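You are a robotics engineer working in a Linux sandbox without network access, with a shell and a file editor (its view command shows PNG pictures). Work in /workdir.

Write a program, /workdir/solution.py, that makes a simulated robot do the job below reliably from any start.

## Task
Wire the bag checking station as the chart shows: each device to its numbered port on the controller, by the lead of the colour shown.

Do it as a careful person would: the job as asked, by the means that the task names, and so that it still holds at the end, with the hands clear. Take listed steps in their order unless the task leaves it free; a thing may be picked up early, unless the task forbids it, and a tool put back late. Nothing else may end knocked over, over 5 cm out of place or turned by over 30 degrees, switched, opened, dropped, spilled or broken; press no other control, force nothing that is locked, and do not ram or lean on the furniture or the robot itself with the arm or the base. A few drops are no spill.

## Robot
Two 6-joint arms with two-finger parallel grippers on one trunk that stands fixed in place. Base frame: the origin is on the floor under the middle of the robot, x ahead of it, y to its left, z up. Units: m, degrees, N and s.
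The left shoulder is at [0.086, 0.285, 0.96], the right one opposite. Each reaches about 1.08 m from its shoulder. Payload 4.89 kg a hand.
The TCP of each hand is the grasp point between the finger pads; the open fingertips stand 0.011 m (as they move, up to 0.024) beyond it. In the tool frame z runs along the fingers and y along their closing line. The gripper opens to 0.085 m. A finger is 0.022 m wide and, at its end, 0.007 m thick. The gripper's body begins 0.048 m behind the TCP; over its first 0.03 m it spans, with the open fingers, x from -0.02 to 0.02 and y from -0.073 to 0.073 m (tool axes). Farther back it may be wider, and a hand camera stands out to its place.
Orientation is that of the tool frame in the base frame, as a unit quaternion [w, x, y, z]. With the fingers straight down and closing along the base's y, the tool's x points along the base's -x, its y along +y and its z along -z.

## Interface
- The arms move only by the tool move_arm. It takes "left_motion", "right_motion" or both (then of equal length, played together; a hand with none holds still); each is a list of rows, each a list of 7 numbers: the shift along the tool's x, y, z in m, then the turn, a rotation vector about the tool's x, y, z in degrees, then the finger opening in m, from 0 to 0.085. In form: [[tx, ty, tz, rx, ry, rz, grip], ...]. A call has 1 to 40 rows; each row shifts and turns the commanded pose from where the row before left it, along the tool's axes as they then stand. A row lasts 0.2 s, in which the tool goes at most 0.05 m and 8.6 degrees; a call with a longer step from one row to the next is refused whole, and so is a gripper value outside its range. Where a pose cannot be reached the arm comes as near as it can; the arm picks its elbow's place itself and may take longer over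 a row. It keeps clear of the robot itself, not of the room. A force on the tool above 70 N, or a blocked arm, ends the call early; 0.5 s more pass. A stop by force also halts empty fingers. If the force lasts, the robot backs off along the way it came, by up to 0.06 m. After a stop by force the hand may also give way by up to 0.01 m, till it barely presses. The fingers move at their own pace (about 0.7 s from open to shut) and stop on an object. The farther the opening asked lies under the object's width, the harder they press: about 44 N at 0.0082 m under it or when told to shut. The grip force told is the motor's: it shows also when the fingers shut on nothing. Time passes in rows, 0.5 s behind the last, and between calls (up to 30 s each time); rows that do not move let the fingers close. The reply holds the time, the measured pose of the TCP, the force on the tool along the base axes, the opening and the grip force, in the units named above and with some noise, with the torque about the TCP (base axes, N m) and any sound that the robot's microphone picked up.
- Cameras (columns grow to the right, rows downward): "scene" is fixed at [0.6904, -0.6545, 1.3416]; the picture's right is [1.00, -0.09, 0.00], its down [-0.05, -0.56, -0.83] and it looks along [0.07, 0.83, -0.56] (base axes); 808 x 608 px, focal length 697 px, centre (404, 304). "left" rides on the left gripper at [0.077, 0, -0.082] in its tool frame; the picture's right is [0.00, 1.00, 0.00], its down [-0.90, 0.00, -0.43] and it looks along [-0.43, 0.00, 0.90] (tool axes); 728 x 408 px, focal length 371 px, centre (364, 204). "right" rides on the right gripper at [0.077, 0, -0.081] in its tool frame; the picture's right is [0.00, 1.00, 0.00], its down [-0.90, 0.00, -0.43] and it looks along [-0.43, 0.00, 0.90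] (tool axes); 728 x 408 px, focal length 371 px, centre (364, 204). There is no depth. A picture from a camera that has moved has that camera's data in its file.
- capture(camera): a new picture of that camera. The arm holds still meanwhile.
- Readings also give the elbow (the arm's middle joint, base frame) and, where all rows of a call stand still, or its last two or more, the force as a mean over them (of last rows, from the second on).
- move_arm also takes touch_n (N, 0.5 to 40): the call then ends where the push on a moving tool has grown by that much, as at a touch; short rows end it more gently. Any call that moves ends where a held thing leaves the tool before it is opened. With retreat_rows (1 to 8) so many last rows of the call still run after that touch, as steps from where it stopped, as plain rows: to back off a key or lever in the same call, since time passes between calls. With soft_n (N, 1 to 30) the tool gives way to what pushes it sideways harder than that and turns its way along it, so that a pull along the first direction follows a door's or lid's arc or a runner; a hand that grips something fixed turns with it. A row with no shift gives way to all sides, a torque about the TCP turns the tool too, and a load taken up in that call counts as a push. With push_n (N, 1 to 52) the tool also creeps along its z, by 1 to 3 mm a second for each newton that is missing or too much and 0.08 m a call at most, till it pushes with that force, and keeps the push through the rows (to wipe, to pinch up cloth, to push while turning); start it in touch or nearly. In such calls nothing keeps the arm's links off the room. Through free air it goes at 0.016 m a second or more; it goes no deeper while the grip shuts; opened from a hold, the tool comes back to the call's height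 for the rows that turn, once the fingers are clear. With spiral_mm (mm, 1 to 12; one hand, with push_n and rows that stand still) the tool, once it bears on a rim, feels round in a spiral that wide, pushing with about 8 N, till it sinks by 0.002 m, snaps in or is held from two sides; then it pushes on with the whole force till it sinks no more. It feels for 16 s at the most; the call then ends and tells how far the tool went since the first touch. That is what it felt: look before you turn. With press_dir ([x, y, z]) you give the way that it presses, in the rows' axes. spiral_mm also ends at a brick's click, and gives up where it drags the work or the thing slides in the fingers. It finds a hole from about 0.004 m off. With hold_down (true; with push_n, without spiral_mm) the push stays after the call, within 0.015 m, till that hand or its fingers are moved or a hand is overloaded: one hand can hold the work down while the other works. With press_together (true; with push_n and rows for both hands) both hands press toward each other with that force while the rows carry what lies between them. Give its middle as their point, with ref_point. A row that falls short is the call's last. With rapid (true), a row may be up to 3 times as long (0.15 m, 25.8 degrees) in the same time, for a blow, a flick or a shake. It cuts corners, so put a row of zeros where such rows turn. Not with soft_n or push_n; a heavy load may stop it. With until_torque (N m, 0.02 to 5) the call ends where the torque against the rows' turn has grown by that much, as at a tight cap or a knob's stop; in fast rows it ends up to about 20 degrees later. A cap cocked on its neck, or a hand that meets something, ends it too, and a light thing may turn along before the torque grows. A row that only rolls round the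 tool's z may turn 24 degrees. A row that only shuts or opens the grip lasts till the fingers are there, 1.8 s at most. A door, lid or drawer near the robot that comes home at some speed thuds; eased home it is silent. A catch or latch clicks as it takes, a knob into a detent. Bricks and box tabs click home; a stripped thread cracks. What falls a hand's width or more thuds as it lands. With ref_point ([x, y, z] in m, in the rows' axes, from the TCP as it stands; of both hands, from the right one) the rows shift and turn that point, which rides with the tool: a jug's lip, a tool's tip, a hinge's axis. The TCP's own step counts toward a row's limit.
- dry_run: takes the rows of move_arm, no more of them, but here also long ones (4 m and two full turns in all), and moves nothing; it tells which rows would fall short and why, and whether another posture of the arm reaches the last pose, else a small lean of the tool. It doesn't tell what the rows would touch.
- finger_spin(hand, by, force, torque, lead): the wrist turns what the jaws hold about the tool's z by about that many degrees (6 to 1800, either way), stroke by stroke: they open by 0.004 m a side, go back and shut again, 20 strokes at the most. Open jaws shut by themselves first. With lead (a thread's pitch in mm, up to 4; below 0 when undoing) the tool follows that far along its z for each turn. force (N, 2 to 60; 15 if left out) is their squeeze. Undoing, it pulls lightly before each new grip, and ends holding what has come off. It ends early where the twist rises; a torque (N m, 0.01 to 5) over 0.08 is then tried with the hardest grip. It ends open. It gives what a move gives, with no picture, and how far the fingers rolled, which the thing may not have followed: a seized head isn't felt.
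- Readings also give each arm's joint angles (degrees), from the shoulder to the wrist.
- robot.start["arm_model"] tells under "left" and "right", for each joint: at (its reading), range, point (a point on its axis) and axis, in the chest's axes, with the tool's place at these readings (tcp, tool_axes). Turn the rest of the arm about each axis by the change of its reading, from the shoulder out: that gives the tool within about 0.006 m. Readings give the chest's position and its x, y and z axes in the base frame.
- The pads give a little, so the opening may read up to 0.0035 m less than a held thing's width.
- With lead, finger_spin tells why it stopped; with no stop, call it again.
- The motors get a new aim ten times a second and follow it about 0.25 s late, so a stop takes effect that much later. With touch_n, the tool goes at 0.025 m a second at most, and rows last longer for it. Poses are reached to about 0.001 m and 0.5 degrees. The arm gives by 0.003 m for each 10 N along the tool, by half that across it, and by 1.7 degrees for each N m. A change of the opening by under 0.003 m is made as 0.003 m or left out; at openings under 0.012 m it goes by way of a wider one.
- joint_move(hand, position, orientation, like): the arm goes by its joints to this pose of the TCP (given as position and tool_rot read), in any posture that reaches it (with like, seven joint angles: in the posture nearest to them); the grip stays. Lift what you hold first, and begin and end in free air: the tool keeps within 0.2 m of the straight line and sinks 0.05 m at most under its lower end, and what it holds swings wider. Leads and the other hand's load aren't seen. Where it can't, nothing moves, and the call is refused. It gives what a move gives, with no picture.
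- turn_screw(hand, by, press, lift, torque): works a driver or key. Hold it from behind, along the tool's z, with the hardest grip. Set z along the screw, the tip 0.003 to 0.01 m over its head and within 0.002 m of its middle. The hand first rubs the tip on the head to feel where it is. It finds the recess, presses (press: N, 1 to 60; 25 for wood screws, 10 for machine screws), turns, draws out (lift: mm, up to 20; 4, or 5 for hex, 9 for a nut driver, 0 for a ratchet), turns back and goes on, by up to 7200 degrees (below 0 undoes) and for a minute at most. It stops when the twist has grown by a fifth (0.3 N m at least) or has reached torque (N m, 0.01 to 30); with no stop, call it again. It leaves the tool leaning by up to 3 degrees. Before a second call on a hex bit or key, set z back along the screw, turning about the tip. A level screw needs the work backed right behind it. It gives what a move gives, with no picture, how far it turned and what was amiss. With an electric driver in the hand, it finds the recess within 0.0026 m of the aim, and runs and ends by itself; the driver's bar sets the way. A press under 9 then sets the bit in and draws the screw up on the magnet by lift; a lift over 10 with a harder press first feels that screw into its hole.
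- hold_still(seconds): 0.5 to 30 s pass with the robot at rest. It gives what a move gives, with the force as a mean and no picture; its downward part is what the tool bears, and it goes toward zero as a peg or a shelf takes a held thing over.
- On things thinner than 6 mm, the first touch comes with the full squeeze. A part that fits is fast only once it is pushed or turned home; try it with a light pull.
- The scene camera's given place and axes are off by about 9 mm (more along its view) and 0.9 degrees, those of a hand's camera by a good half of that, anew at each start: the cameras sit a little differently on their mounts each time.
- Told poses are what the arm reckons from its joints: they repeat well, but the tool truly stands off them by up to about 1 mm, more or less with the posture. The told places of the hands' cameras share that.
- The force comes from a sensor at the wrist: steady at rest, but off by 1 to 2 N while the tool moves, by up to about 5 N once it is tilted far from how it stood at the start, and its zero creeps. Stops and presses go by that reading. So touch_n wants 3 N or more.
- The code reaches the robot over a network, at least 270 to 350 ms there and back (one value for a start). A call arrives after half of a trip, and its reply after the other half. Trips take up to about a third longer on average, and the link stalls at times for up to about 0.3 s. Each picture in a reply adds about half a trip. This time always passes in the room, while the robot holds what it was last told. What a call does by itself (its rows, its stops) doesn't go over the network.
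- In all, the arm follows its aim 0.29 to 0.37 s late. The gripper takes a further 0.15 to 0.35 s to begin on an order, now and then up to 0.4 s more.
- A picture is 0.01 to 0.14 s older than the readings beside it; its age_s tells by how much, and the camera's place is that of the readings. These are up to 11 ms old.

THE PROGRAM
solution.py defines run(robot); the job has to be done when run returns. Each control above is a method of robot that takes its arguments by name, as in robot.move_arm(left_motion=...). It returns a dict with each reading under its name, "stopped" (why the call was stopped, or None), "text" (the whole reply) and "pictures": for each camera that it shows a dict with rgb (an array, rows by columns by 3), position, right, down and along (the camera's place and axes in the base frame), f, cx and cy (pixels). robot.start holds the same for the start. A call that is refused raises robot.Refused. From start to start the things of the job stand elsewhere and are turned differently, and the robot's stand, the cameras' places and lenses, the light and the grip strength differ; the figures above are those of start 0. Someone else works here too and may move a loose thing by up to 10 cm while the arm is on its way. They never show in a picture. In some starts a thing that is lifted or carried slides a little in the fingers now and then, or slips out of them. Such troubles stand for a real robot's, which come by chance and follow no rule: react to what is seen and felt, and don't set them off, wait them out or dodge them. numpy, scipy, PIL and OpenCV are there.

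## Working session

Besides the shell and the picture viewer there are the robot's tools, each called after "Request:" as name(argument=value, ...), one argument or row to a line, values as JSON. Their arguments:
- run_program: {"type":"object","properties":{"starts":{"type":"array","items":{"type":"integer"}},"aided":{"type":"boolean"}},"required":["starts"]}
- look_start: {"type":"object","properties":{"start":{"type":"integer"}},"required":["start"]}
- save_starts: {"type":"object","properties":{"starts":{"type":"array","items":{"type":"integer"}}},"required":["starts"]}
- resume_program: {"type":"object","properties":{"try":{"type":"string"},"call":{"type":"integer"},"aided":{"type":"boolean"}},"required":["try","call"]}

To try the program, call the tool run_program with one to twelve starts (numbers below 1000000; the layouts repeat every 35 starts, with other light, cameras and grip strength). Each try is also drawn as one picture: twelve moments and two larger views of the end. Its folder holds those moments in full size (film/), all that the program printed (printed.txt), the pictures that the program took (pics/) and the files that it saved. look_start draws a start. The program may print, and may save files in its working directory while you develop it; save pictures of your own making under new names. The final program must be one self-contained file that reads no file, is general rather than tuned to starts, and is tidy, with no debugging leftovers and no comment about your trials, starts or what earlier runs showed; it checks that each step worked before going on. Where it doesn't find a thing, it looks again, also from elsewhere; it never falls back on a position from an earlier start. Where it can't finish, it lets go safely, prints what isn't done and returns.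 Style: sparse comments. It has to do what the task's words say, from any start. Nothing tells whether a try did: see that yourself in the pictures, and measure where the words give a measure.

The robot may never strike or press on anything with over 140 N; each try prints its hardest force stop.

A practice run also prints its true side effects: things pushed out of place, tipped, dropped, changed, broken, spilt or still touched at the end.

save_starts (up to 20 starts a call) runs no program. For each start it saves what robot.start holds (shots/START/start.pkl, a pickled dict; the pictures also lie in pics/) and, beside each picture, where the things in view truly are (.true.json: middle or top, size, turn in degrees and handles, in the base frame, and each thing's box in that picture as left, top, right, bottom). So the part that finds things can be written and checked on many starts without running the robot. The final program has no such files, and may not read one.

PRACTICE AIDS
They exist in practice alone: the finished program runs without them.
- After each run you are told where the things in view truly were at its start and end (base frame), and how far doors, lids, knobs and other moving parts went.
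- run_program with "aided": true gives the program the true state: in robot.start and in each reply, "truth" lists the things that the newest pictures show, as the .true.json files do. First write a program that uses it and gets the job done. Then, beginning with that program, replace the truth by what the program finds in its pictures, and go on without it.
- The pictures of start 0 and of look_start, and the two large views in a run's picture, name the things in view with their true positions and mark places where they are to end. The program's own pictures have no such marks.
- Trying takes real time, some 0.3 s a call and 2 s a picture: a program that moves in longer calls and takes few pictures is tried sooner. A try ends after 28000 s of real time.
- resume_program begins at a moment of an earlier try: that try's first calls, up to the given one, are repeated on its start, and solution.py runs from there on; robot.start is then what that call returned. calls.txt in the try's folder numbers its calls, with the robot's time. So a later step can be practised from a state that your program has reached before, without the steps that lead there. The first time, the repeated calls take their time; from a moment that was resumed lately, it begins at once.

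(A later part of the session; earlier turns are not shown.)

```bash
cd /workdir && cat src/40_plan.py
```

```text
# ---------------------------------------------------------------- planning

TILT = 20.0
# How far behind the front each tier of the station begins, and its height.
TIERS = ((0.0, 0.09), (0.008, 0.145), (0.022, 0.17))
# The free room to the left and to the right of the outermost ports, and before the boxes.
SIDE_ROOM = (0.17, 0.25)
TABLE_DEPTH = 0.28


@cache
def hand_points(opening):
    """Points all over the hand, in tool axes."""
    parts = finger_parts(opening) + [box_corners((-0.038, 0.038), (-0.03, 0.03), (-0.07, -0.15)),
                                     box_corners((-0.02, 0.02), (-0.045, 0.045), (-0.07, -0.15)),
                                     box_corners((-0.062, -0.03), (-0.022, 0.022), (-0.076, -0.125)),
                                     box_corners((0.055, 0.1), (-0.03, 0.03), (-0.065, -0.115))]
    points = np.vstack([np.linspace(a, b, 6) for part in parts for a, b in combinations(part, 2)])
    return points[np.unique(np.round(points / 0.004), axis=0, return_index=True)[1]]


class Linkage:
    """An arm's joints, to tell beforehand how it would stand."""

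    def __init__(self, start, hand):
        model, chest, axes = start["arm_model"][hand], np.array(start["chest position"]), np.array(start["chest axes"])
        real = np.ptp(model["range"], axis=1) > 0
        self.home, self.range = np.radians(model["at"])[real], np.radians(model["range"])[real]
        self.points, self.axes = chest + np.array(model["point"])[real] @ axes, np.array(model["axis"])[real] @ axes
        self.tool = chest + np.array(model["tcp"]) @ axes, (np.array(model["tool_axes"]) @ axes).T

    def stand(self, angles):
        turned, shift, points, axes = np.eye(3), np.zeros(3), [], []
        for angle, point, axis in zip(angles - self.home, self.points, self.axes):
            points.append(turned @ point + shift)
            axes.append(turned @ axis)
            turned = turned @ cv2.Rodrigues(axis * angle)[0]
            shift = points[-1] - turned @ point
        return np.array(points), np.array(axes), (turned @ self.tool[0] + shift, turned @ self.tool[1])

    def solve(self, pose, angles):
        """The joint angles for a pose, sought from the given ones; None where it is out of reach."""
        for _ in range(25):
            points, axes, (place, tool) = self.stand(angles)
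            miss = np.r_[pose[0] - place, cv2.Rodrigues(pose[1] @ tool.T)[0].ravel()]
            if np.linalg.norm(miss) < 0.002:
                return angles if np.all((angles > self.range[:, 0] + 0.12) & (angles < self.range[:, 1] - 0.12)) else None
            slopes = np.c_[np.cross(axes, place - points), axes]
            step = slopes @ np.linalg.solve(slopes.T @ slopes + 1e-4 * np.eye(6), miss)
            angles = angles + step * min(1.0, 0.35 / np.abs(step).max())
        return None


@dataclass
class Bench:
    """The station as one hand knows it."""
    front: Front
    table: float
    ports: list
    arm: Linkage

    def at(self, along, gap, height):
        return self.front.at(along, self.table + height) - gap * self.front.inward

    def above(self, pose):
        """The pose raised to where the hand can pass over everything on the table."""
        return self.at(self.front.along(pose[0]), max(self.front.gap(pose[0]), 0.07), max(pose[0][2] - self.table, 0.17)), pose[1]

    def beside(self, points):
        """How far points lie out beyond the leftmost and the rightmost port."""
        along = self.front.along(points)
        return np.array([self.front.along(self.ports[0].place) - np.min(along), np.max(along) - self.front.along(self.ports[-1].place)])

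    def room(self, pose, opening):
        """How far the hand in this pose stays from the boxes, the plugs in them and what stands beside them."""
        points = pose[0] + hand_points(round(opening, 3)) @ pose[1].T
        gap, height = self.front.gap(points), points[:, 2] - self.table
        rooms = [np.hypot(np.maximum(gap + back, 0), np.maximum(height - top, 0)).min() for back, top in TIERS]
        for port in self.ports:
            if port.seated:
                aside = np.hypot(self.front.along(points) - self.front.along(port.place), points[:, 2] - port.place[2])
                rooms.append(np.hypot(np.maximum(aside - 0.009, 0), np.maximum(gap - 0.035, 0)).min())
        return min(*rooms, *(SIDE_ROOM - self.beside(points)))

    def allows(self, poses, opening, spare=0.0):
        """Whether hand and arm get through these poses with this much to spare."""
        if min(self.room(pose, opening) for pose in poses) <= spare:
            return False
        angles = self.arm.home
        for pose in poses:
            angles = self.arm.solve(pose, angles)
            if angles is None or SIDE_ROOM[0] - self.beside(self.arm.stand(angles)[0])[0] < 0.045 + spare:
                return False
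        return True

    def serves(self, port):
        """Whether the arm reaches the port with some bend left in it."""
        return self.arm.solve(Grasp(port.place + 0.015 * self.front.inward, self.front.heading, TILT, 0.016).pose(), self.arm.home) is not None

    def seat(self, port, colour):
        """The plug as it sits when it is home."""
        middle = self.front.at(self.front.along(port.place), port.place[2]) - self.front.inward * MODELS[port.shape].length / 2
        return Plug(colour, port.shape, np.r_[middle, self.front.heading, 0, 0])


class Clutter:
    """Tells where leads may be, leaving out the given pieces of the own one and what is thinner than thickness."""

    def __init__(self, views, place, own=None, left_out=(), colours=HUES, margin=0.0015, thickness=0.0):
        self.maps, self.level = [], place[2] + 0.005
        for view in views:
            scale = magnification(view, place)
            masks = {colour: cv2.morphologyEx(colour_mask(view, colour), cv2.MORPH_OPEN, disc(thickness / 2 * scale)) for colour in HUES}
            skipped, grown = cover(view, left_out, 0.002 * scale), disc(margin * scale)
            leads = np.max([mask * (colour in colours) & ~(skipped * (colour == own)) for colour, mask in masks.items()], 0)
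            self.maps.append((view, cv2.dilate(leads, grown), view.clear() & ~cv2.dilate(np.max(list(masks.values()), 0), grown)))

    def taken(self, points):
        """Low points may be hidden by the own lead; higher ones have to show a lead in every view."""
        shown, ruled_out = np.zeros((2, len(points)), bool)
        for view, leads, bare in self.maps:
            pixels = view.pixels(points)
            on = sample(leads, pixels) > 0.5
            shown |= on
            ruled_out |= np.where(points[:, 2] > self.level, ~on & (sample(view.clear(), pixels) > 0.5), sample(bare, pixels) > 0.5)
        return shown & ~ruled_out

    def footprint(self, bench, place):
        """What is taken round a place, as a search tree on the table's plane."""
        grid = box_corners(np.arange(-0.2, 0.2, 0.004), np.arange(-0.2, 0.2, 0.004), np.arange(0.002, 0.04, 0.005))
        grid += place * [1, 1, 0] + bench.table * UP
        grid = grid[bench.front.gap(grid) > 0]
        return cKDTree(grid[self.taken(grid), :2])


@dataclass
class Grasp:
    """point is where the middle between the fingertips goes."""
    point: np.ndarray
    heading: float
    tilt: float
    opening: float
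    crowding: float = 0.0

    def pose(self, back=0.0):
        axes = tool_axes(self.heading, self.tilt)
        return self.point - axes[:, 2] * (fingertip(self.opening) + back), axes

    def fits(self, bench, spare):
        return bench.allows([bench.above(self.pose(0.05)), self.pose(0.05), self.pose()], self.opening, spare)

    def swept(self, left, right):
        """Points that the fingers pass as they come down and shut on a thing reaching this far to each side."""
        outer = self.opening / 2 + 0.007
        across = np.r_[np.arange(-outer, -right, 0.0015), np.arange(outer, left, -0.0015)]
        local = box_corners(np.linspace(-0.011, 0.011, 9), across, np.arange(0, -0.045, -0.002))
        return self.point + local @ self.pose()[1].T


def plug_grasp(plug, play=0.008, shift=0.0):
    """A hold from which the plug can be pushed in, with this play on each side of it."""
    return Grasp(plug.place + turn("z", plug.heading) @ [-0.002, shift, -0.002], plug.heading, TILT, plug.model.width + 2 * play)


def plan_grasp(bench, views, plug, spare, earlier=()):
    """The least crowded way to take the plug for pushing it in, if there is a free one."""
    clutter, half = Clutter(views, plug.place, plug.colour, [*plug_parts(plug)[:2], *earlier]), plug.model.width / 2
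    over = box_corners(np.arange(-0.012, 0.027, 0.002), (-0.002, 0.002), (0.006, 0.009, 0.012))
    under = box_corners(np.arange(-0.013, 0.01, 0.001), (-half - 0.001, -half, half, half + 0.001), (-0.005, -0.003))
    grasps = []
    for play, shift in ((0.008, 0), (0.006, 0), (0.006, 0.003), (0.006, -0.003), (0.004, 0), (0.004, 0.0015), (0.004, -0.0015)):
        grasp = plug_grasp(plug, play, shift)
        passed = [grasp.swept(half - shift + 0.002, half + shift + 0.002), plug.points(over), plug.points(under)]
        grasp.crowding = clutter.taken(np.vstack(passed)).sum()
        if grasp.crowding <= 20 and grasp.fits(bench, spare):
            grasps.append(grasp)
    return min(grasps, key=lambda grasp: max(grasp.crowding, 3), default=None)


def plug_holds(bench, views, plug):
    """Ways to lift the plug just to lay it elsewhere; the fingertips stay above any cord beside it."""
    parts, half = plug_parts(plug)[:2], plug.model.width / 2
    cords, plugs = (Clutter(views, plug.place, plug.colour, parts, thickness=thickness) for thickness in (0.0, 0.01))
    holds = []
    for about, tilt, along in product((0, 180), (0.0, 15.0, 30.0, 45.0), (0.0, 0.008, -0.008)):
        heading, middle = wrap(plug.heading + about), plug.points([along, 0, 0]) * [1, 1, 0]
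        point = middle + 0.006 * (tilt > 0) * toward(heading) + (bench.table + 0.0015 + 0.011 * np.sin(np.radians(tilt))) * UP
        hold = Grasp(point, heading, tilt, plug.model.width + 0.009)
        if hold.fits(bench, 0.003):
            raised = tilt < 20 and cords.taken(hold.swept(half + 0.001, half + 0.001)).sum() > 20
            hold.point += 0.0027 * raised * UP
            swept = hold.swept(half + 0.002, half + 0.002)
            over = plug.points(box_corners(along + np.arange(-0.011, 0.0111, 0.001), (-0.002, 0, 0.002), (0.007, 0.01)))
            hold.crowding = (cords.taken(swept[swept[:, 2] > bench.table + 0.009 * raised]).sum() + 5 * plugs.taken(swept).sum()
                             + 5 * cords.taken(over).sum() + tilt ** 2 / 20 + 2000 * abs(along) + abs(heading) / 6)
            holds.append(hold)
    return sorted(holds, key=lambda hold: hold.crowding)


def trace_cord(view, views, colour, start, heading, table):
    """Points along a cord in one view, 5 mm apart; at a fork it keeps to what lies on the table."""
    maps = {each: cv2.GaussianBlur(evidence(each, colour), (0, 0), 1.0) for each in views}
    points, unseen = [view.on_plane(view.pixels(start), UP * (table + 0.002), UP)], 0
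    bends = np.arange(-48.0, 49.0, 4.0)
    ways = np.array([toward(bend) for bend in bends])
    while len(points) < 160 and unseen < 5:
        ahead = points[-1] + np.multiply.outer([0.003, 0.005, 0.007, 0.009, 0.012], ways @ turn("z", heading).T)
        levels = {each: sample(maps[each], each.pixels(ahead)) for each in views}
        lying = 0.6 * levels[view] + 0.4 * np.min(list(levels.values()), 0)
        best = np.argmax(gaussian_filter1d(lying.mean(0), 1.5) - 0.15 * (bends / 48) ** 2)
        if levels[view][:, best].mean() < -0.2:
            break
        unseen = unseen + 1 if levels[view][1, best] < 0.1 else 0
        heading += bends[best]
        points.append(ahead[1, best])
    return np.array(points[:len(points) - unseen])


def cord_pieces(cord):
    return [point + box_corners(*[(-0.003, 0.003)] * 3) for point in cord]


@dataclass
class Site:
    """A place on a cord: how much cord runs to the plug, how much of that is slack, and the ways to pinch it."""
    place: np.ndarray
    length: float
    slack: float
    pinches: list
    cost: float


def cord_sites(bench, views, lead, cord):
    """Where the cord lies on the table and can be pinched."""
    sites = []
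    for k in range(4, len(cord) - 2, 2):
        stretch, tries = cord[k - 2:k + 3], lead.tries("drag", cord[k], 0.02)
        if tries > 1 or bench.front.gap(cord[k]) > TABLE_DEPTH - 0.015 or any(
                sample(evidence(view, lead.colour), view.pixels(stretch)).mean() < -0.1 for view in views):
            continue
        along, pinches = heading_of(stretch[-1] - stretch[0]), []
        for tilt, heading in product((0.0, 15.0, 30.0), sorted((along, wrap(along + 180)), key=abs)):
            point = cord[k] + 0.0075 * (tilt > 0) * toward(heading) + (0.011 * np.sin(np.radians(tilt)) - 0.0015) * UP
            pinch = Grasp(point, heading, tilt, 0.016)
            if bench.room(pinch.pose(), pinch.opening) > 0.006:
                pinches.append(pinch)
        if pinches:
            clutter = Clutter(views, cord[k], lead.colour, cord_pieces(cord[max(0, k - 8):k + 9]), margin=0.001)
            crowding = clutter.taken(pinches[0].swept(0.003, 0.003)).sum()
            slack = 0.005 * k - np.linalg.norm(cord[k] - cord[0])
            cost = 0.005 * k + 2 * slack + 0.004 * min(crowding, 200) + 0.3 * tries + 0.001 * pinches[0].tilt
            sites.append(Site(cord[k], 0.005 * k, slack, pinches, cost))
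    chosen = []
    for site in sorted(sites, key=lambda site: site.cost):
        if len(chosen) < 4 and all(abs(site.length - other.length) > 0.025 for other in chosen):
            site.pinches = [pinch for pinch in site.pinches if pinch.fits(bench, 0.005)]
            chosen += [site] * bool(site.pinches)
    return chosen


@dataclass
class Drag:
    """The pinched cord is lifted, swung round its plug and drawn away from it."""
    plug: Plug
    site: Site
    swing: float
    draw: float
    pinches: list

    @property
    def arm(self):
        return (self.site.place - self.plug.place) * [1, 1, 0]

    def shift(self, swing, draw):
        return turn("z", swing) @ self.arm * (1 + draw / np.linalg.norm(self.arm)) - self.arm

    def end(self):
        return self.site.place + self.shift(self.swing, self.draw + self.site.slack / 2)

    def way(self, pose):
        lift, draw = np.clip(0.35 * self.site.length, 0.015, 0.09), self.draw + self.site.slack / 2
        short = lift ** 2 / (2 * np.linalg.norm(self.arm))
        stages = [(0, 0, 0.012), *((swing, -short, lift) for swing in np.linspace(0, self.swing, 4)),
                  (self.swing, draw - short, lift), (self.swing, draw, 0.015)]
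        return [(self.site.place + self.shift(swing, out) + turn("z", swing) @ (pose[0] - self.site.place) + up * UP,
                 turn("z", swing) @ pose[1]) for swing, out, up in stages]

    def landed(self, part=1.0):
        """The plug afterwards, if it makes this part of the turn."""
        way = turn("z", self.swing) @ self.arm / np.linalg.norm(self.arm)
        trailing = wrap(heading_of(-self.arm) - self.plug.heading) * min(1.0, self.site.length / 0.15)
        heading = wrap(self.plug.heading + part * (self.swing + trailing))
        return Plug(self.plug.colour, self.plug.shape, np.r_[self.plug.place + self.draw * way, heading, 0, 0])


@dataclass
class Lift:
    """The plug itself is lifted and laid down elsewhere."""
    plug: Plug
    shift: np.ndarray
    swing: float
    pinches: list

    def way(self, pose):
        return [(self.plug.place + part * self.shift + turn("z", part * self.swing) @ (pose[0] - self.plug.place) + up * UP,
                 turn("z", part * self.swing) @ pose[1]) for part, up in ((0, 0.045), (0.5, 0.045), (1, 0.045), (1, 0.0005))]

    def landed(self):
        heading = wrap(self.plug.heading + self.swing)
        return Plug(self.plug.colour, self.plug.shape, np.r_[self.plug.place + self.shift, heading, 0, 0])


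@dataclass
class Haul:
    """The cord of a plug that hangs over the table's edge is pinched there and drawn in."""
    site: Site
    shift: np.ndarray
    swing: float
    height: float
    pinches: list

    def way(self, pose):
        return [(self.site.place + part * self.shift + turn("z", part * self.swing) @ (pose[0] - self.site.place) + up * UP,
                 turn("z", part * self.swing) @ pose[1]) for part, up in ((0, 0.02), (0.5, self.height), (1, self.height / 2), (1, 0.012))]


def plan_haul(bench, views, lead):
    """A haul toward the lead's open port, no farther than its plugged-in end allows."""
    front, rim = bench.front, bench.at(np.arange(-0.7, 0.7, 0.001), TABLE_DEPTH, 0.002)
    levels = gaussian_filter1d(sum(sample(evidence(view, lead.colour), view.pixels(rim)) for view in views), 1.0)
    if levels.max() < 0.5 or len(lead.open_ports) != 1:
        return None
    cord = max((trace_cord(view, views, lead.colour, rim[np.argmax(levels)], front.heading + slant, bench.table)
                for view, slant in product(views, (-50, 0, 50))), key=lambda cord: len(cord) * (front.gap(cord).min() < TABLE_DEPTH - 0.05))
    fixed = next(port for port in lead.ports if port.seated).place
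    side = np.sign(front.along(lead.open_ports[0].place) - front.along(fixed))
    for site in cord_sites(bench, views, lead, cord):
        reach = max(np.linalg.norm(site.place - fixed), 0.005 * len(cord) - site.length)
        for aside in (0.2, 0.16, 0.12, 0.08, 0.04):
            shift = bench.at(front.along(fixed) + side * aside, 0.09, 0.002) - site.place
            room = reach ** 2 - np.sum((site.place + shift / 2 - fixed)[:2] ** 2)
            for pinch in site.pinches if np.hypot(aside, 0.09) < reach - 0.03 else ():
                haul = Haul(site, shift, 45 * np.sign(-shift @ front.rightward), min(np.sqrt(max(room, 0.002)), 0.16), [pinch])
                if bench.allows(haul.way(pinch.pose()), pinch.opening, 0.003):
                    return haul
    return None


class Remedies:
    """The ways to get a plug that cannot be taken as it lies into the open, each with a cost."""

    def __init__(self, bench, views, lead, plug):
        self.bench, self.views, self.lead, self.plug = bench, views, lead, plug
        boot = plug.points([-plug.model.length / 2 - 0.011, 0, 0])
        self.cord = max((trace_cord(view, views, plug.colour, boot, plug.heading + 180, bench.table) for view in views), key=len)
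        self.near_edge = np.clip((bench.front.gap(self.cord).max() - TABLE_DEPTH + 0.06) / 0.04, 0, 1)
        wired, parts = {port.seated for port in bench.ports} - {plug.colour}, plug_parts(plug) + cord_pieces(self.cord[:24])
        self.wired, self.others, self.own, self.plugs = (
            Clutter(views, plug.place, plug.colour, parts, colours, thickness=thickness).footprint(bench, plug.place)
            for colours, thickness in ((wired, 0.0), (set(HUES) - {plug.colour}, 0.0), ([plug.colour], 0.0), (HUES, 0.01)))

    def overdrawn(self, place, goal, length):
        """Whether a place this far along the cord cannot go to the goal because the lead's other end is plugged in."""
        sure = max(self.lead.span + 0.05, 0.005 * len(self.cord) - 0.05) - length
        return any(port.seated and np.linalg.norm(goal - port.place) > max(sure, np.linalg.norm(place - port.place))
                   for port in self.lead.ports)

    def landing(self, landed, floppy):
        line = landed.points(np.outer((-0.025, -0.012, 0, 0.012, 0.026), [1, 0, 0]))[:, :2]
        others, own = (max(0.0, 1 - tree.query(line)[0].min() / 0.03) for tree in (self.others, self.own))
        return ((0.6 - 0.3 * floppy) * others + 0.6 * (1 - floppy) * own + 0.004 * max(0.0, abs(landed.heading) - 100)
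                + 8 * max(0.0, self.bench.front.gap(landed.place) - TABLE_DEPTH + 0.06) + 12 * max(0.0, 0.03 - self.room(landed)))

    def room(self, landed):
        return self.bench.room(plug_grasp(landed).pose(), 0.032)

    def drags(self):
        for site, swing, draw in product(cord_sites(self.bench, self.views, self.lead, self.cord),
                                         np.arange(-90, 91, 15.0), (0.03, 0.05, 0.07, 0.09, 0.12)):
            drag = Drag(self.plug, site, swing, draw, site.pinches)
            end, landed, floppy = drag.end(), drag.landed(), min(1.0, site.length / 0.2)
            if self.bench.front.gap(end) < TABLE_DEPTH + 0.01 and not self.overdrawn(site.place, end, site.length):
                passed = [self.cord[:round(site.length / 0.005)], np.linspace(self.plug.place, landed.place, 25),
                          np.linspace(site.place, end, 25)]
                snags = sum(self.wired.query(line[:, :2])[0].min() < 0.004 for line in passed)
                yield (0.2 + site.cost + 0.2 * snags + 0.5 * np.linalg.norm(end - site.place) + self.landing(landed, floppy)
                       + self.near_edge * (0.1 + 3 * draw) + 0.003 * floppy * max(0.0, abs(swing) - 45)
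                       + 12 * max(0.0, 0.015 - self.room(drag.landed(1 - 0.6 * floppy)))), drag

    def lifts(self):
        plug, tries = self.plug, self.lead.tries("lift", self.plug.place)
        holds = plug_holds(self.bench, self.views, plug) if tries < 3 else []
        holds = holds[2 * tries:] or holds
        holds = [hold for hold in holds if hold.crowding < holds[0].crowding + 30]
        tail = self.cord[20] if len(self.cord) > 20 else plug.points([-0.125, 0, 0])
        steps = np.arange(-0.12, 0.121, 0.015)
        for x, y, swing in product(steps, steps, (-40, 0, 40)) if holds else ():
            shift = np.array([x, y, 0.0])
            lift = Lift(plug, shift, wrap(heading_of(plug.place + shift - tail) - plug.heading) + swing, holds)
            backward = np.linalg.norm(plug.place - tail) - np.linalg.norm(plug.place + shift - tail)
            if (0.02 < np.hypot(x, y) < 0.15 and self.bench.front.gap(plug.place + shift) > 0.05
                    and not self.overdrawn(plug.place, plug.place + shift, 0.0)):
                buries = self.plugs.query(np.linspace(tail, plug.place + shift, 20)[8:, :2])[0].min() < 0.008
                yield (0.0015 * holds[0].crowding + 0.3 * tries + np.hypot(x, y) + 3 * max(0.0, backward) + 0.002 * abs(swing)
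                       + 0.0005 * abs(lift.swing) + 0.2 * buries + self.landing(lift.landed(), 0.0)), lift

    def best(self, takers):
        """The cheapest remedy that the arm has room for, with one pinch; after it one of the takers should get the plug."""
        least, best = np.inf, None
        for cost, remedy in sorted([*self.drags(), *self.lifts()], key=lambda item: item[0]):
            if cost < least:
                cost += 0.4 * (not any(plug_grasp(remedy.landed()).fits(taker, 0.006) for taker in takers))
            for pinch in remedy.pinches:
                if cost < least and self.bench.allows(remedy.way(pinch.pose()), pinch.opening, 0.003):
                    least, best = cost, replace(remedy, pinches=[pinch])
        return best
```

```bash
cd /workdir && cat src/00_head.py src/10_view.py src/15_colour.py src/30_plug.py src/35_table.py src/50_arms.py
```

```text
"""Wires the bag checking station as its chart shows."""
from contextlib import suppress
from dataclasses import dataclass, field, replace
from functools import cache
from itertools import combinations, permutations, product

import cv2
import numpy as np
from scipy.ndimage import gaussian_filter1d, map_coordinates
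from scipy.optimize import least_squares, linear_sum_assignment
from scipy.spatial import cKDTree
from scipy.spatial.transform import Rotation

HANDS = ("left", "right")
UP = np.array([0.0, 0.0, 1.0])


class Trouble(Exception):
    """A step did not work."""


class DeadEnd(Trouble):
    """The same step would not work a second time."""


def other_than(hand):
    return HANDS[hand == "left"]


def turn(axis, degrees):
    return Rotation.from_euler(axis, degrees, degrees=True).as_matrix()


def toward(heading):
    return turn("z", heading)[:, 0]


def heading_of(vector):
    return float(np.degrees(np.arctan2(vector[1], vector[0])))


def wrap(degrees):
    return (degrees + 180) % 360 - 180


def tool_axes(heading, tilt, roll=0.0):
    """Fingers down, leaning forward along the heading, the camera behind them."""
    return turn("z", heading) @ turn("x", roll) @ turn("y", -tilt) @ np.diag([-1.0, 1.0, -1.0])


# ---------------------------------------------------------------- cameras

class View:
    """A picture of a hand camera; its place follows that camera's mount correction."""

    def __init__(self, picture, hand, mounts, tool, opening):
        self.rgb = np.ascontiguousarray(picture["rgb"])
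        self.hand, self.mounts, self.tool, self.opening = hand, mounts, tool, opening
        self.told_place = np.array(picture["position"], float)
        axes = np.array([picture["right"], picture["down"], picture["along"]], float).T
        self.told_axes = Rotation.from_matrix(axes).as_matrix()
        self.lens = np.array([[picture["f"], 0, picture["cx"] - 0.5],
                              [0, picture["f"], picture["cy"] - 0.5], [0, 0, 1]])
        self.grey = cv2.cvtColor(self.rgb, cv2.COLOR_RGB2GRAY)
        self.kept = {}

    def pose(self, mount=None):
        mount = self.mounts[self.hand] if mount is None else mount
        return (self.told_place + self.told_axes @ mount[:3],
                self.told_axes @ cv2.Rodrigues(mount[3:].copy())[0])

    def pixels(self, points):
        place, axes = self.pose()
        local = (np.asarray(points) - place) @ axes @ self.lens.T
        return local[..., :2] / np.maximum(local[..., 2:], 1e-4)

    def rays(self, pixels, mount=None):
        place, axes = self.pose(mount)
        pixels = np.asarray(pixels, float)
        flat = (pixels - self.lens[:2, 2]) / self.lens[0, 0]
        rays = np.concatenate([flat, np.ones_like(flat[..., :1])], -1) @ axes.T
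        return place, rays / np.linalg.norm(rays, axis=-1, keepdims=True)

    def on_plane(self, pixels, point, normal):
        place, rays = self.rays(pixels)
        return place + rays * ((point - place) @ normal / (rays @ normal))[..., None]

    def flatten(self, image, corner, column_step, row_step, size):
        """The image as it falls on a plane grid."""
        place, axes = self.pose()
        grid = self.lens @ axes.T @ np.array([column_step, row_step, corner - place]).T
        return cv2.warpPerspective(image, grid, size, flags=cv2.INTER_LINEAR | cv2.WARP_INVERSE_MAP)

    def clear(self):
        """1 where the hand's own fingers cannot be in the picture."""
        if "clear" not in self.kept:
            mask = np.ones(self.grey.shape, np.uint8)
            place, axes = self.tool
            for part in finger_parts(self.opening, 0.003):
                hull = cv2.convexHull(np.clip(self.pixels(place + part @ axes.T), -3e3, 3e3).astype(np.int32))
                cv2.fillConvexPoly(mask, hull, 0)
            mask[:2] = mask[-2:] = mask[:, :2] = mask[:, -2:] = 0
            self.kept["clear"] = mask
        return self.kept["clear"]


def fingertip(opening):
    """How far the fingertips stand beyond the TCP."""
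    return np.sqrt(0.0575 ** 2 - (opening / 2 - 0.0055) ** 2) - 0.0329


def box_corners(xs, ys, zs):
    return np.array([[x, y, z] for x in xs for y in ys for z in zs])


def finger_parts(opening, margin=0.0):
    """Convex pieces of both fingers and their links, in tool axes."""
    tip, half, m = fingertip(opening), opening / 2, margin

    def cut(x, inner, outer, z):
        return box_corners((-x - m, x + m), (inner - m, outer + m), (z,))

    knuckle = cut(0.014, half, half + 0.031, tip - 0.047)
    root = cut(0.011, half, half + 0.015, tip - 0.034)
    pieces = [np.vstack([cut(0.011, half, half + 0.007, tip + m), root]),
              np.vstack([root, knuckle]),
              np.vstack([cut(0.0195, half, half + 0.014, tip - 0.039), cut(0.0195, 0.007, 0.02, -0.075)]),
              np.vstack([knuckle, cut(0.014, 0.045, 0.068, -0.068 - 0.2 * opening)])]
    return pieces + [piece * [1, -1, 1] for piece in pieces]


def meet(places, rays, owner, count):
    """For each owner, the point nearest to all of its rays."""
    across = np.eye(3) - rays[:, :, None] * rays[:, None, :]
    left, right = np.zeros((count, 3, 3)), np.zeros((count, 3))
    np.add.at(left, owner, across)
    np.add.at(right, owner, np.einsum("nij,nj->ni", across, places))
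    return np.linalg.solve(left + 1e-9 * np.eye(3), right[..., None])[..., 0]


def peak(score):
    """The highest value of a score map and its place to a fraction of a cell."""
    row, column = np.unravel_index(np.argmax(score), score.shape)
    if not (0 < row < score.shape[0] - 1 and 0 < column < score.shape[1] - 1):
        return -1.0, np.array([column, row], float)

    def shift(a, b, c):
        return 0.5 * (a - c) / min(a - 2 * b + c, -1e-9)

    return float(score[row, column]), np.array([column + shift(*score[row, column - 1:column + 2]),
                                                row + shift(*score[row - 1:row + 2, column])])


# ---------------------------------------------------------------- colours

HUES = {"red": 3.0, "yellow": 49.0, "green": 125.0, "blue": 219.0}
CHROMA = {"red": (1.0, -0.5, -0.5), "yellow": (0.5, 0.5, -1.0), "green": (-0.5, 1.0, -0.5), "blue": (-1.0, 0.0, 1.0)}


def balanced(view):
    """The picture with its colour cast taken out, the usual grey at 1."""
    if "balanced" not in view.kept:
        rgb = cv2.GaussianBlur(view.rgb.astype(np.float32), (0, 0), 0.6)
        some = rgb[::4, ::4].reshape(-1, 3)
        some = some[some.sum(1) >= np.percentile(some.sum(1), 55)]
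        view.kept["balanced"] = rgb / np.maximum(np.median(some, 0), 1)
    return view.kept["balanced"]


def chroma(view, colour):
    if ("chroma", colour) not in view.kept:
        view.kept["chroma", colour] = balanced(view) @ np.float32(CHROMA[colour])
    return view.kept["chroma", colour]


def colour_mask(view, colour):
    if ("mask", colour) not in view.kept:
        hue, saturation, value = cv2.split(cv2.cvtColor(balanced(view), cv2.COLOR_RGB2HSV))
        near = np.abs(wrap(hue - HUES[colour])) < (20 if colour in ("red", "yellow") else 28)
        view.kept["mask", colour] = (near & (saturation > 0.3) & (saturation * value > 0.13)).astype(np.uint8)
    return view.kept["mask", colour]


# ---------------------------------------------------------------- plugs

def ring(x, radius):
    angles = np.arange(16) * np.pi / 8
    return np.c_[np.full(16, x), radius * np.cos(angles), radius * np.sin(angles)]


def rounded_box(half, radius):
    steps = np.vstack([np.eye(3), np.sqrt(0.5) * (1 - np.eye(3))]) * radius
    return np.vstack([(np.array(half) - radius + steps) * signs for signs in box_corners(*[(-1, 1)] * 3)])


class Model:
    """A plug about the middle of its body, x toward its tip."""

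    def __init__(self, shape, length, width, height, tip):
        self.length, self.width, self.height, self.tip = length, width, height, tip
        half = length / 2
        self.boot = np.vstack([ring(-half, 0.0036), ring(-half - 0.011, 0.0026), ring(-half - 0.016, 0.0026)])
        if shape == "square":
            self.body = rounded_box((half, width / 2, height / 2), 0.0012)
            self.metal = box_corners((half, half + tip), (-0.006, 0.006), (-0.004, 0.004))
        else:
            self.body = np.vstack([ring(half, width / 2), ring(-half + 0.001, width / 2), ring(-half, width / 2 - 0.001)])
            self.metal = np.vstack([ring(half, 0.0028), ring(half + tip, 0.002)])


MODELS = {"square": Model("square", 0.028, 0.016, 0.014, 0.012), "round": Model("round", 0.028, 0.014, 0.014, 0.009)}


@dataclass(eq=False)
class Plug:
    """pose holds the body's middle, then heading, pitch (tip up) and roll."""
    colour: str
    shape: str
    pose: np.ndarray
    fit: float = 0.0

    @property
    def model(self):
        return MODELS[self.shape]

    @property
    def place(self):
        return self.pose[:3]

    @property
    def heading(self):
        return self.pose[3]

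    def points(self, local, pose=None):
        pose = self.pose if pose is None else pose
        axes = Rotation.from_euler("ZYX", pose[3:] * [1, -1, 1], degrees=True).as_matrix()
        return pose[:3] + np.asarray(local) @ axes.T

    def tip(self):
        return self.points([self.model.length / 2 + self.model.tip, 0, 0])


def sample(image, pixels):
    return map_coordinates(image, [pixels[..., 1], pixels[..., 0]], order=1, mode="constant", output=np.float32)


def depth_inside(corners, pixels):
    """How far pixels lie inside the convex hull of the corners."""
    hull = cv2.convexHull(corners.astype(np.float32))[:, 0]
    edges = np.roll(hull, -1, 0) - hull
    inward = np.c_[-edges[:, 1], edges[:, 0]] / (np.linalg.norm(edges, axis=1, keepdims=True) + 1e-9)
    return (pixels @ inward.T - (hull * inward).sum(1)).min(1)


def outline(view, plug, count=64):
    """Points of the body on its outline in the view, with the outward ways there."""
    body = plug.model.body
    corners = view.pixels(plug.points(body))
    order = cv2.convexHull(corners.astype(np.float32), returnPoints=False)[:, 0]
    edges = corners[np.roll(order, -1)] - corners[order]
    lengths = np.linalg.norm(edges, axis=1) + 1e-9
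    ends = np.cumsum(lengths)
    at = (np.arange(count) + 0.5) / count * ends[-1]
    edge = np.searchsorted(ends, at)
    part = (1 - (ends[edge] - at) / lengths[edge])[:, None]
    local = body[order[edge]] * (1 - part) + body[np.roll(order, -1)[edge]] * part
    outward = np.c_[edges[edge, 1], -edges[edge, 0]] / lengths[edge, None]
    pixels = view.pixels(plug.points(local))
    keep = depth_inside(view.pixels(plug.points(plug.model.boot)), pixels) < -1.5
    if (view.pose()[0] - plug.place) @ toward(plug.heading) > plug.model.length / 2:
        keep &= depth_inside(view.pixels(plug.points(plug.model.metal)), pixels) < -1.0
    height, width = view.grey.shape
    keep &= np.all((pixels > 3) & (pixels < (width - 4, height - 4)), axis=1)
    return local[keep], pixels[keep], outward[keep]


def colour_edges(view, colour, pixels, outward, reach):
    """How far outward the colour ends at each pixel; NaN where it does not."""
    steps = np.arange(-reach - 3, reach + 3.01, 0.5)
    line = pixels[:, None] + steps[:, None] * outward[:, None]
    level = sample(chroma(view, colour), line)
    inside = sample(colour_mask(view, colour), line)
    fall = -gaussian_filter1d(level, 1.2, axis=1, order=1)
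    middle = slice(6, len(steps) - 6)
    ends = (inside[:, :-12] + inside[:, 2:-10] > 1.2) & (level[:, 12:] < 0.45 * level[:, 1:-11])
    best = np.argmax(fall[:, middle] * ends * np.exp(-0.5 * (steps[middle] / reach) ** 2), axis=1)
    rows = np.arange(len(pixels))
    a, b, c = (fall[rows, best + 6 + k] for k in (-1, 0, 1))
    found = steps[best + 6] + 0.5 * np.clip(0.5 * (a - c) / np.minimum(a - 2 * b + c, -1e-9), -1, 1)
    return np.where(ends[rows, best] & (b > 0), found, np.nan)


def fit_plug(views, plug, slack, reaches=(0.005, 0.003, 0.0015, 0.001), anchor=None):
    """Moves the model till its outline lies on the colour's edge; slack tells how far each figure may be off."""
    anchor = plug.pose.copy() if anchor is None else anchor
    plug, slack = Plug(plug.colour, plug.shape, plug.pose.copy()), np.array(slack, float)
    for reach in reaches:
        marks, total = [], 0
        for view in views:
            scale = view.lens[0, 0] / np.linalg.norm(plug.place - view.pose()[0])
            local, pixels, outward = outline(view, plug)
            total += len(local)
            if len(local):
                shift = colour_edges(view, plug.colour, pixels, outward, max(2.0, round(reach * scale)))
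                ok = np.isfinite(shift)
                marks.append((view, local[ok], pixels[ok] + shift[ok, None] * outward[ok], outward[ok], scale))
        if sum(len(mark[1]) for mark in marks) < 12:
            return plug

        def misses(pose):
            return np.concatenate([((view.pixels(plug.points(local, pose)) - edge) * outward).sum(1) / scale
                                   for view, local, edge, outward, scale in marks])

        soft = max(0.0003, reach / 3)
        plug.pose = least_squares(lambda pose: np.r_[soft * np.arcsinh(misses(pose) / soft) / 0.0008, (pose - anchor) / slack],
                                  plug.pose, x_scale=[0.001] * 3 + [3.0] * 3, max_nfev=6).x
    plug.fit = float(np.exp(-0.5 * (misses(plug.pose) / 0.0008) ** 2).sum() / max(total, 40))
    return plug


# ---------------------------------------------------------------- what lies on the table

def cover(view, parts, grow=0):
    """1 on the pixels of these convex pieces."""
    mask = np.zeros(view.grey.shape, np.uint8)
    for part in parts:
        corners = np.clip(view.pixels(part), -3e3, 3e3) * 16
        cv2.fillConvexPoly(mask, cv2.convexHull(corners.astype(np.int32)), 1, shift=4)
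    return cv2.dilate(mask, disc(grow))


def disc(radius):
    return cv2.getStructuringElement(cv2.MORPH_ELLIPSE, (2 * round(radius) + 1,) * 2)


def magnification(view, place):
    return view.lens[0, 0] / np.linalg.norm(place - view.pose()[0])


def evidence(view, colour):
    """1 on the colour, 0 off it, a half where another lead or the hand may hide it."""
    if ("evidence", colour) not in view.kept:
        others = cv2.dilate(np.max([colour_mask(view, c) for c in HUES if c != colour], 0), disc(1))
        level = np.where(colour_mask(view, colour), 1.0, 0.5 * others)
        view.kept["evidence", colour] = np.where(view.clear(), level - 0.5, 0.0).astype(np.float32)
    return view.kept["evidence", colour]


def lying_scores(views, colour, shape, places, headings):
    """How well a level plug explains the colour at each place and heading, from -1 to 1."""
    model = MODELS[shape]
    x, y = model.length / 2, model.width / 2
    groups = [(0.40, [(a * x, b * y, 0, 0) for a in (-0.8, -0.4, 0, 0.4, 0.8) for b in (-0.7, 0, 0.7)]),
              (0.20, [(-x - a, 0, 0, 0) for a in (0.004, 0.008, 0.012, 0.016)]),
              (-0.15, [(x, b * y, 1, 0) for b in (-0.6, 0, 0.6)] + [(x + 0.004, 0, 1, 0)]),
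              (-0.15, [(a * x, b * y, 0, b) for a in (-0.7, 0, 0.7) for b in (-1, 1)]),
              (-0.10, [(-x - a, b * y, -1, 0) for a in (0.001, 0.006) for b in (-1, 1)])]
    marks = np.array([mark for _, group in groups for mark in group])
    weights = np.concatenate([[weight / len(group)] * len(group) for weight, group in groups])
    axes = np.array([turn("z", heading)[:, :2] for heading in headings])
    offsets, outward = (np.einsum("hij,mj->hmi", axes, marks[:, k:k + 2]) for k in (0, 2))
    total = 0
    for view in views:
        sight = places - view.pose()[0]
        lean = np.einsum("hmi,pi->phm", outward, sight / np.abs(sight[:, 2:]))
        points = places[:, None, None] + offsets + outward * (0.002 + 0.4 * model.height * np.abs(lean))[..., None]
        total = total + 2 * sample(evidence(view, colour), view.pixels(points)) @ weights
    return total / len(views)


def plug_parts(plug):
    return [plug.points(part) for part in (plug.model.body, plug.model.boot, plug.model.metal)]


def likeliest_plugs(view, colour, shape, height, front):
    """Rough poses of what looks like plugs at this height."""
    cell, corner = 0.002, front.at(-0.8, height)
    flat = view.flatten(evidence(view, colour) + 0.5, corner, front.rightward * cell, -front.inward * cell, (800, 220))
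    own = view.flatten(colour_mask(view, colour), corner, front.rightward * cell, -front.inward * cell, (800, 220))
    filled = cv2.filter2D(flat, -1, disc(3) / disc(3).sum(), borderType=cv2.BORDER_CONSTANT)
    some = cv2.filter2D(own.astype(np.float32), -1, disc(3) / disc(3).sum(), borderType=cv2.BORDER_CONSTANT)
    rows, columns = np.nonzero((filled > 0.7) & (some > 0.35) & ~cv2.erode(own, disc(11)).astype(bool))
    if not len(rows):
        return []
    places = (corner + np.outer(columns, front.rightward * cell) - np.outer(rows, front.inward * cell))[:1500]
    headings = np.arange(-180, 180, 10.0)
    scores = lying_scores([view], colour, shape, places, headings)
    found = []
    while scores.max() > 0.45 and len(found) < 6:
        k, h = np.unravel_index(np.argmax(scores), scores.shape)
        found.append(Plug(colour, shape, np.r_[places[k], headings[h], 0, 0]))
        scores[np.linalg.norm(places - places[k], axis=1) < 0.011] = -1
    return found


def shows(view, plug):
    return sample(view.clear(), view.pixels(plug.points(plug.model.body))).mean() > 0.9


def apart(first, second):
    """The least distance between the axes of two plugs' bodies."""
    axis = np.outer(np.linspace(-0.011, 0.011, 7), [1, 0, 0])
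    return cKDTree(first.points(axis)).query(second.points(axis))[0].min()


def find_plugs(views, colour, shape, table, front, seated=()):
    """The loose plugs of a lead, the surest first."""
    found = []
    for view in views:
        for guess in likeliest_plugs(view, colour, shape, table + MODELS[shape].height / 2, front):
            if any(np.linalg.norm(guess.place - plug.place) < 0.004 and abs(wrap(guess.heading - plug.heading)) < 20
                   and plug.fit > 0.7 for plug in found):
                continue
            if sample(cover(view, [part for plug in seated for part in plug_parts(plug)], 2), view.pixels(guess.place[None]))[0]:
                continue
            showing = [v for v in views if shows(v, guess)]
            slack = [0.01, 0.01, 0.004 if len(showing) > 1 else 0.001, 20, 6, 6 if shape == "square" else 0.1]
            plug = fit_plug(showing, guess, slack) if showing else guess
            if plug.fit > 0.3:
                if plug.place[2] < guess.place[2] + 0.003:
                    plug = fit_plug(showing, plug, [0.01, 0.01, 0.0002, *slack[3:]], (0.002, 0.001), guess.pose)
                likeness = lying_scores(showing, colour, shape, plug.place[None], [plug.heading])[0, 0]
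                plug.fit = min(plug.fit, 1.0) * likeness
                found.append(plug)
    plugs = []
    for plug in sorted(found, key=lambda plug: -plug.fit):
        if plug.fit > 0.2 and front.gap(plug.place) > 0.004 and all(apart(plug, other) > 0.009 for other in plugs):
            plugs.append(plug)
    return plugs[:2 - len(seated)]


def look_again(view, plug, front):
    """The plug as a close view has it."""
    guesses = [plug] + [guess for guess in likeliest_plugs(view, plug.colour, plug.shape, plug.place[2], front)
                        if np.linalg.norm(guess.place - plug.place) < 0.01 and abs(wrap(guess.heading - plug.heading)) < 45]
    slack = [0.01, 0.01, 0.0007, 20, 4, 6 if plug.shape == "square" else 0.1]
    found = max((fit_plug([view], guess, slack) for guess in guesses), key=lambda found: found.fit)
    if found.fit < 0.4 or np.linalg.norm(found.place - plug.place) > 0.008:
        raise Trouble("the plug is no longer where it was")
    return found


def fit_held(view, plug, held):
    """The plug between the fingers, which may have slid or swung in them; a swing too small to be seen well is none."""
    place, axes = view.tool
    heading = heading_of(axes[:, 1]) - 90
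    pitch = np.degrees(np.arctan2(axes[:, 2] @ toward(heading), -axes[2, 2])) - TILT
    best = None
    for slide, swing in ((0, 0), (0.006, 0), (-0.006, 0), (0, 20), (0, -20)):
        middle = place + axes @ held + slide * toward(heading)
        guess = Plug(plug.colour, plug.shape, np.r_[middle, heading, pitch + swing, 0])
        found = fit_plug([view], guess, [0.003, 0.002, 0.003, 1, 6, 1], reaches=(0.004, 0.002, 0.001, 0.001))
        if best is None or found.fit > best.fit + 0.03:
            best = found
        if best.fit > 0.9:
            break
    if best.fit < 0.5:
        raise Trouble("the plug does not sit well in the fingers")
    if -4 < best.pose[4] - pitch < 6:
        best.pose[4] = pitch
        best = fit_plug([view], best, [0.003, 0.002, 0.003, 1, 0.1, 1], reaches=(0.001, 0.001))
    return best


def plug_in_port(view, seat):
    """The plug where it shows in its port, home or part way out."""
    guesses = [Plug(seat.colour, seat.shape, np.r_[seat.points([-out, 0, 0]), seat.pose[3:]]) for out in (0.0, 0.006)]
    return max((fit_plug([view], guess, [0.004, 0.002, 0.0003, 5, 2, 2]) for guess in guesses), key=lambda found: found.fit)


def cord_offset(view, colour, pinch, table):
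    """The shift across the fingers that brings the cord midway between them."""
    across, steps = toward(pinch.heading + 90), np.arange(-0.008, 0.0081, 0.0005)
    middle = pinch.point * [1, 1, 0] + (table + 0.002) * UP - 0.006 * (pinch.tilt > 0) * toward(pinch.heading)
    points = middle + np.multiply.outer(steps, across) + np.multiply.outer([-0.004, 0, 0.004], toward(pinch.heading))[:, None]
    levels = gaussian_filter1d(sample(colour_mask(view, colour), view.pixels(points)).mean(0), 3)
    best = np.argmax(levels * (1 - 30 * np.abs(steps)))
    if levels[best] < 0.5:
        raise Trouble("the cord is no longer where it was")
    return steps[best] * across

# ---------------------------------------------------------------- moving

def steps_between(start, goal, step):
    """Poses on the straight way from one pose to another, the goal last."""
    spin = Rotation.from_matrix(start[1].T @ goal[1]).as_rotvec()
    count = max(1, int(np.ceil(max(np.linalg.norm(goal[0] - start[0]) / step, np.degrees(np.linalg.norm(spin)) / 7.5))))
    return [(start[0] + (goal[0] - start[0]) * part, start[1] @ Rotation.from_rotvec(spin * part).as_matrix())
            for part in np.arange(1, count + 1) / count]


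class Arms:
    def __init__(self, robot):
        self.robot, self.reading, self.heard = robot, robot.start, set()
        self.openings = dict.fromkeys(HANDS, 0.085)
        self.mounts = {hand: np.zeros(6) for hand in HANDS}

    def pose(self, hand):
        turned = Rotation.from_quat(np.roll(self.reading[f"{hand}_tool_rot"], -1))
        return np.array(self.reading[f"{hand}_position"]), turned.as_matrix()

    def width(self, hand):
        return self.reading[f"{hand}_gripper_width"]

    def force(self, hand):
        return np.array(self.reading[f"{hand}_wrist_force"])

    def path(self, hand, way, step=0.04):
        poses = [self.pose(hand)]
        for goal in way:
            poses += steps_between(poses[-1], goal, step)
        return poses

    def rows(self, hand, way, step=0.04):
        poses = self.path(hand, way, step)
        return [np.r_[(b[0] - a[0]) @ a[1], Rotation.from_matrix(a[1].T @ b[1]).as_rotvec(degrees=True),
                      self.openings[hand]].tolist() for a, b in zip(poses, poses[1:])]

    def play(self, motions, **options):
        """Runs rows for one hand or both; tells whether they were stopped."""
        count = max(map(len, motions.values()))
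        motions = {f"{hand}_motion": rows + [[0.0] * 6 + rows[-1][6:]] * (count - len(rows)) for hand, rows in motions.items()}
        for first in range(0, count, 40):
            try:
                self.reading = self.robot.move_arm(**{name: rows[first:first + 40] for name, rows in motions.items()}, **options)
            except self.robot.Refused as refusal:
                raise Trouble(f"a move was refused: {refusal}") from None
            self.listen(self.reading)
            if self.reading["stopped"]:
                return True
        return False

    def miss(self, hand, goal):
        """How far the fingertips are from where this pose has them."""
        place, axes = self.pose(hand)
        return np.linalg.norm(place - goal[0]) + 0.05 * Rotation.from_matrix(axes.T @ goal[1]).magnitude()

    def go(self, ways, within=0.006, step=0.04, **options):
        """Takes each hand along its poses, through free air."""
        for _ in range(3):
            if self.play({hand: self.rows(hand, way, step) for hand, way in ways.items()}, **options):
                raise Trouble("a move was stopped: " + self.reading["stopped"])
            ways = {hand: way[-1:] for hand, way in ways.items() if self.miss(hand, way[-1]) > within}
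            if not ways:
                return
        if any(self.miss(hand, way[-1]) > within + 0.003 for hand, way in ways.items()):
            raise Trouble("a pose was not reached")

    def feel(self, hand, shift, force=3.5, step=0.002):
        """Creeps on till a touch; tells whether there was one."""
        place, axes = self.pose(hand)
        return self.play({hand: self.rows(hand, [(place + shift, axes)], step)}, touch_n=force)

    def listen(self, reply):
        """A plug snaps as it goes home and pops as it comes out."""
        self.heard |= {sound for sound in ("snap", "pop") if sound in str(reply.get("heard"))}

    def grip(self, hand, opening):
        self.openings[hand] = min(opening, 0.085)
        self.play({hand: [[0.0] * 6 + [self.openings[hand]]] * 2})

    def look(self, hand):
        reply = self.robot.capture(camera=hand)
        self.listen(reply)
        return View(reply["pictures"][hand], hand, self.mounts, self.pose(hand), self.width(hand))
```

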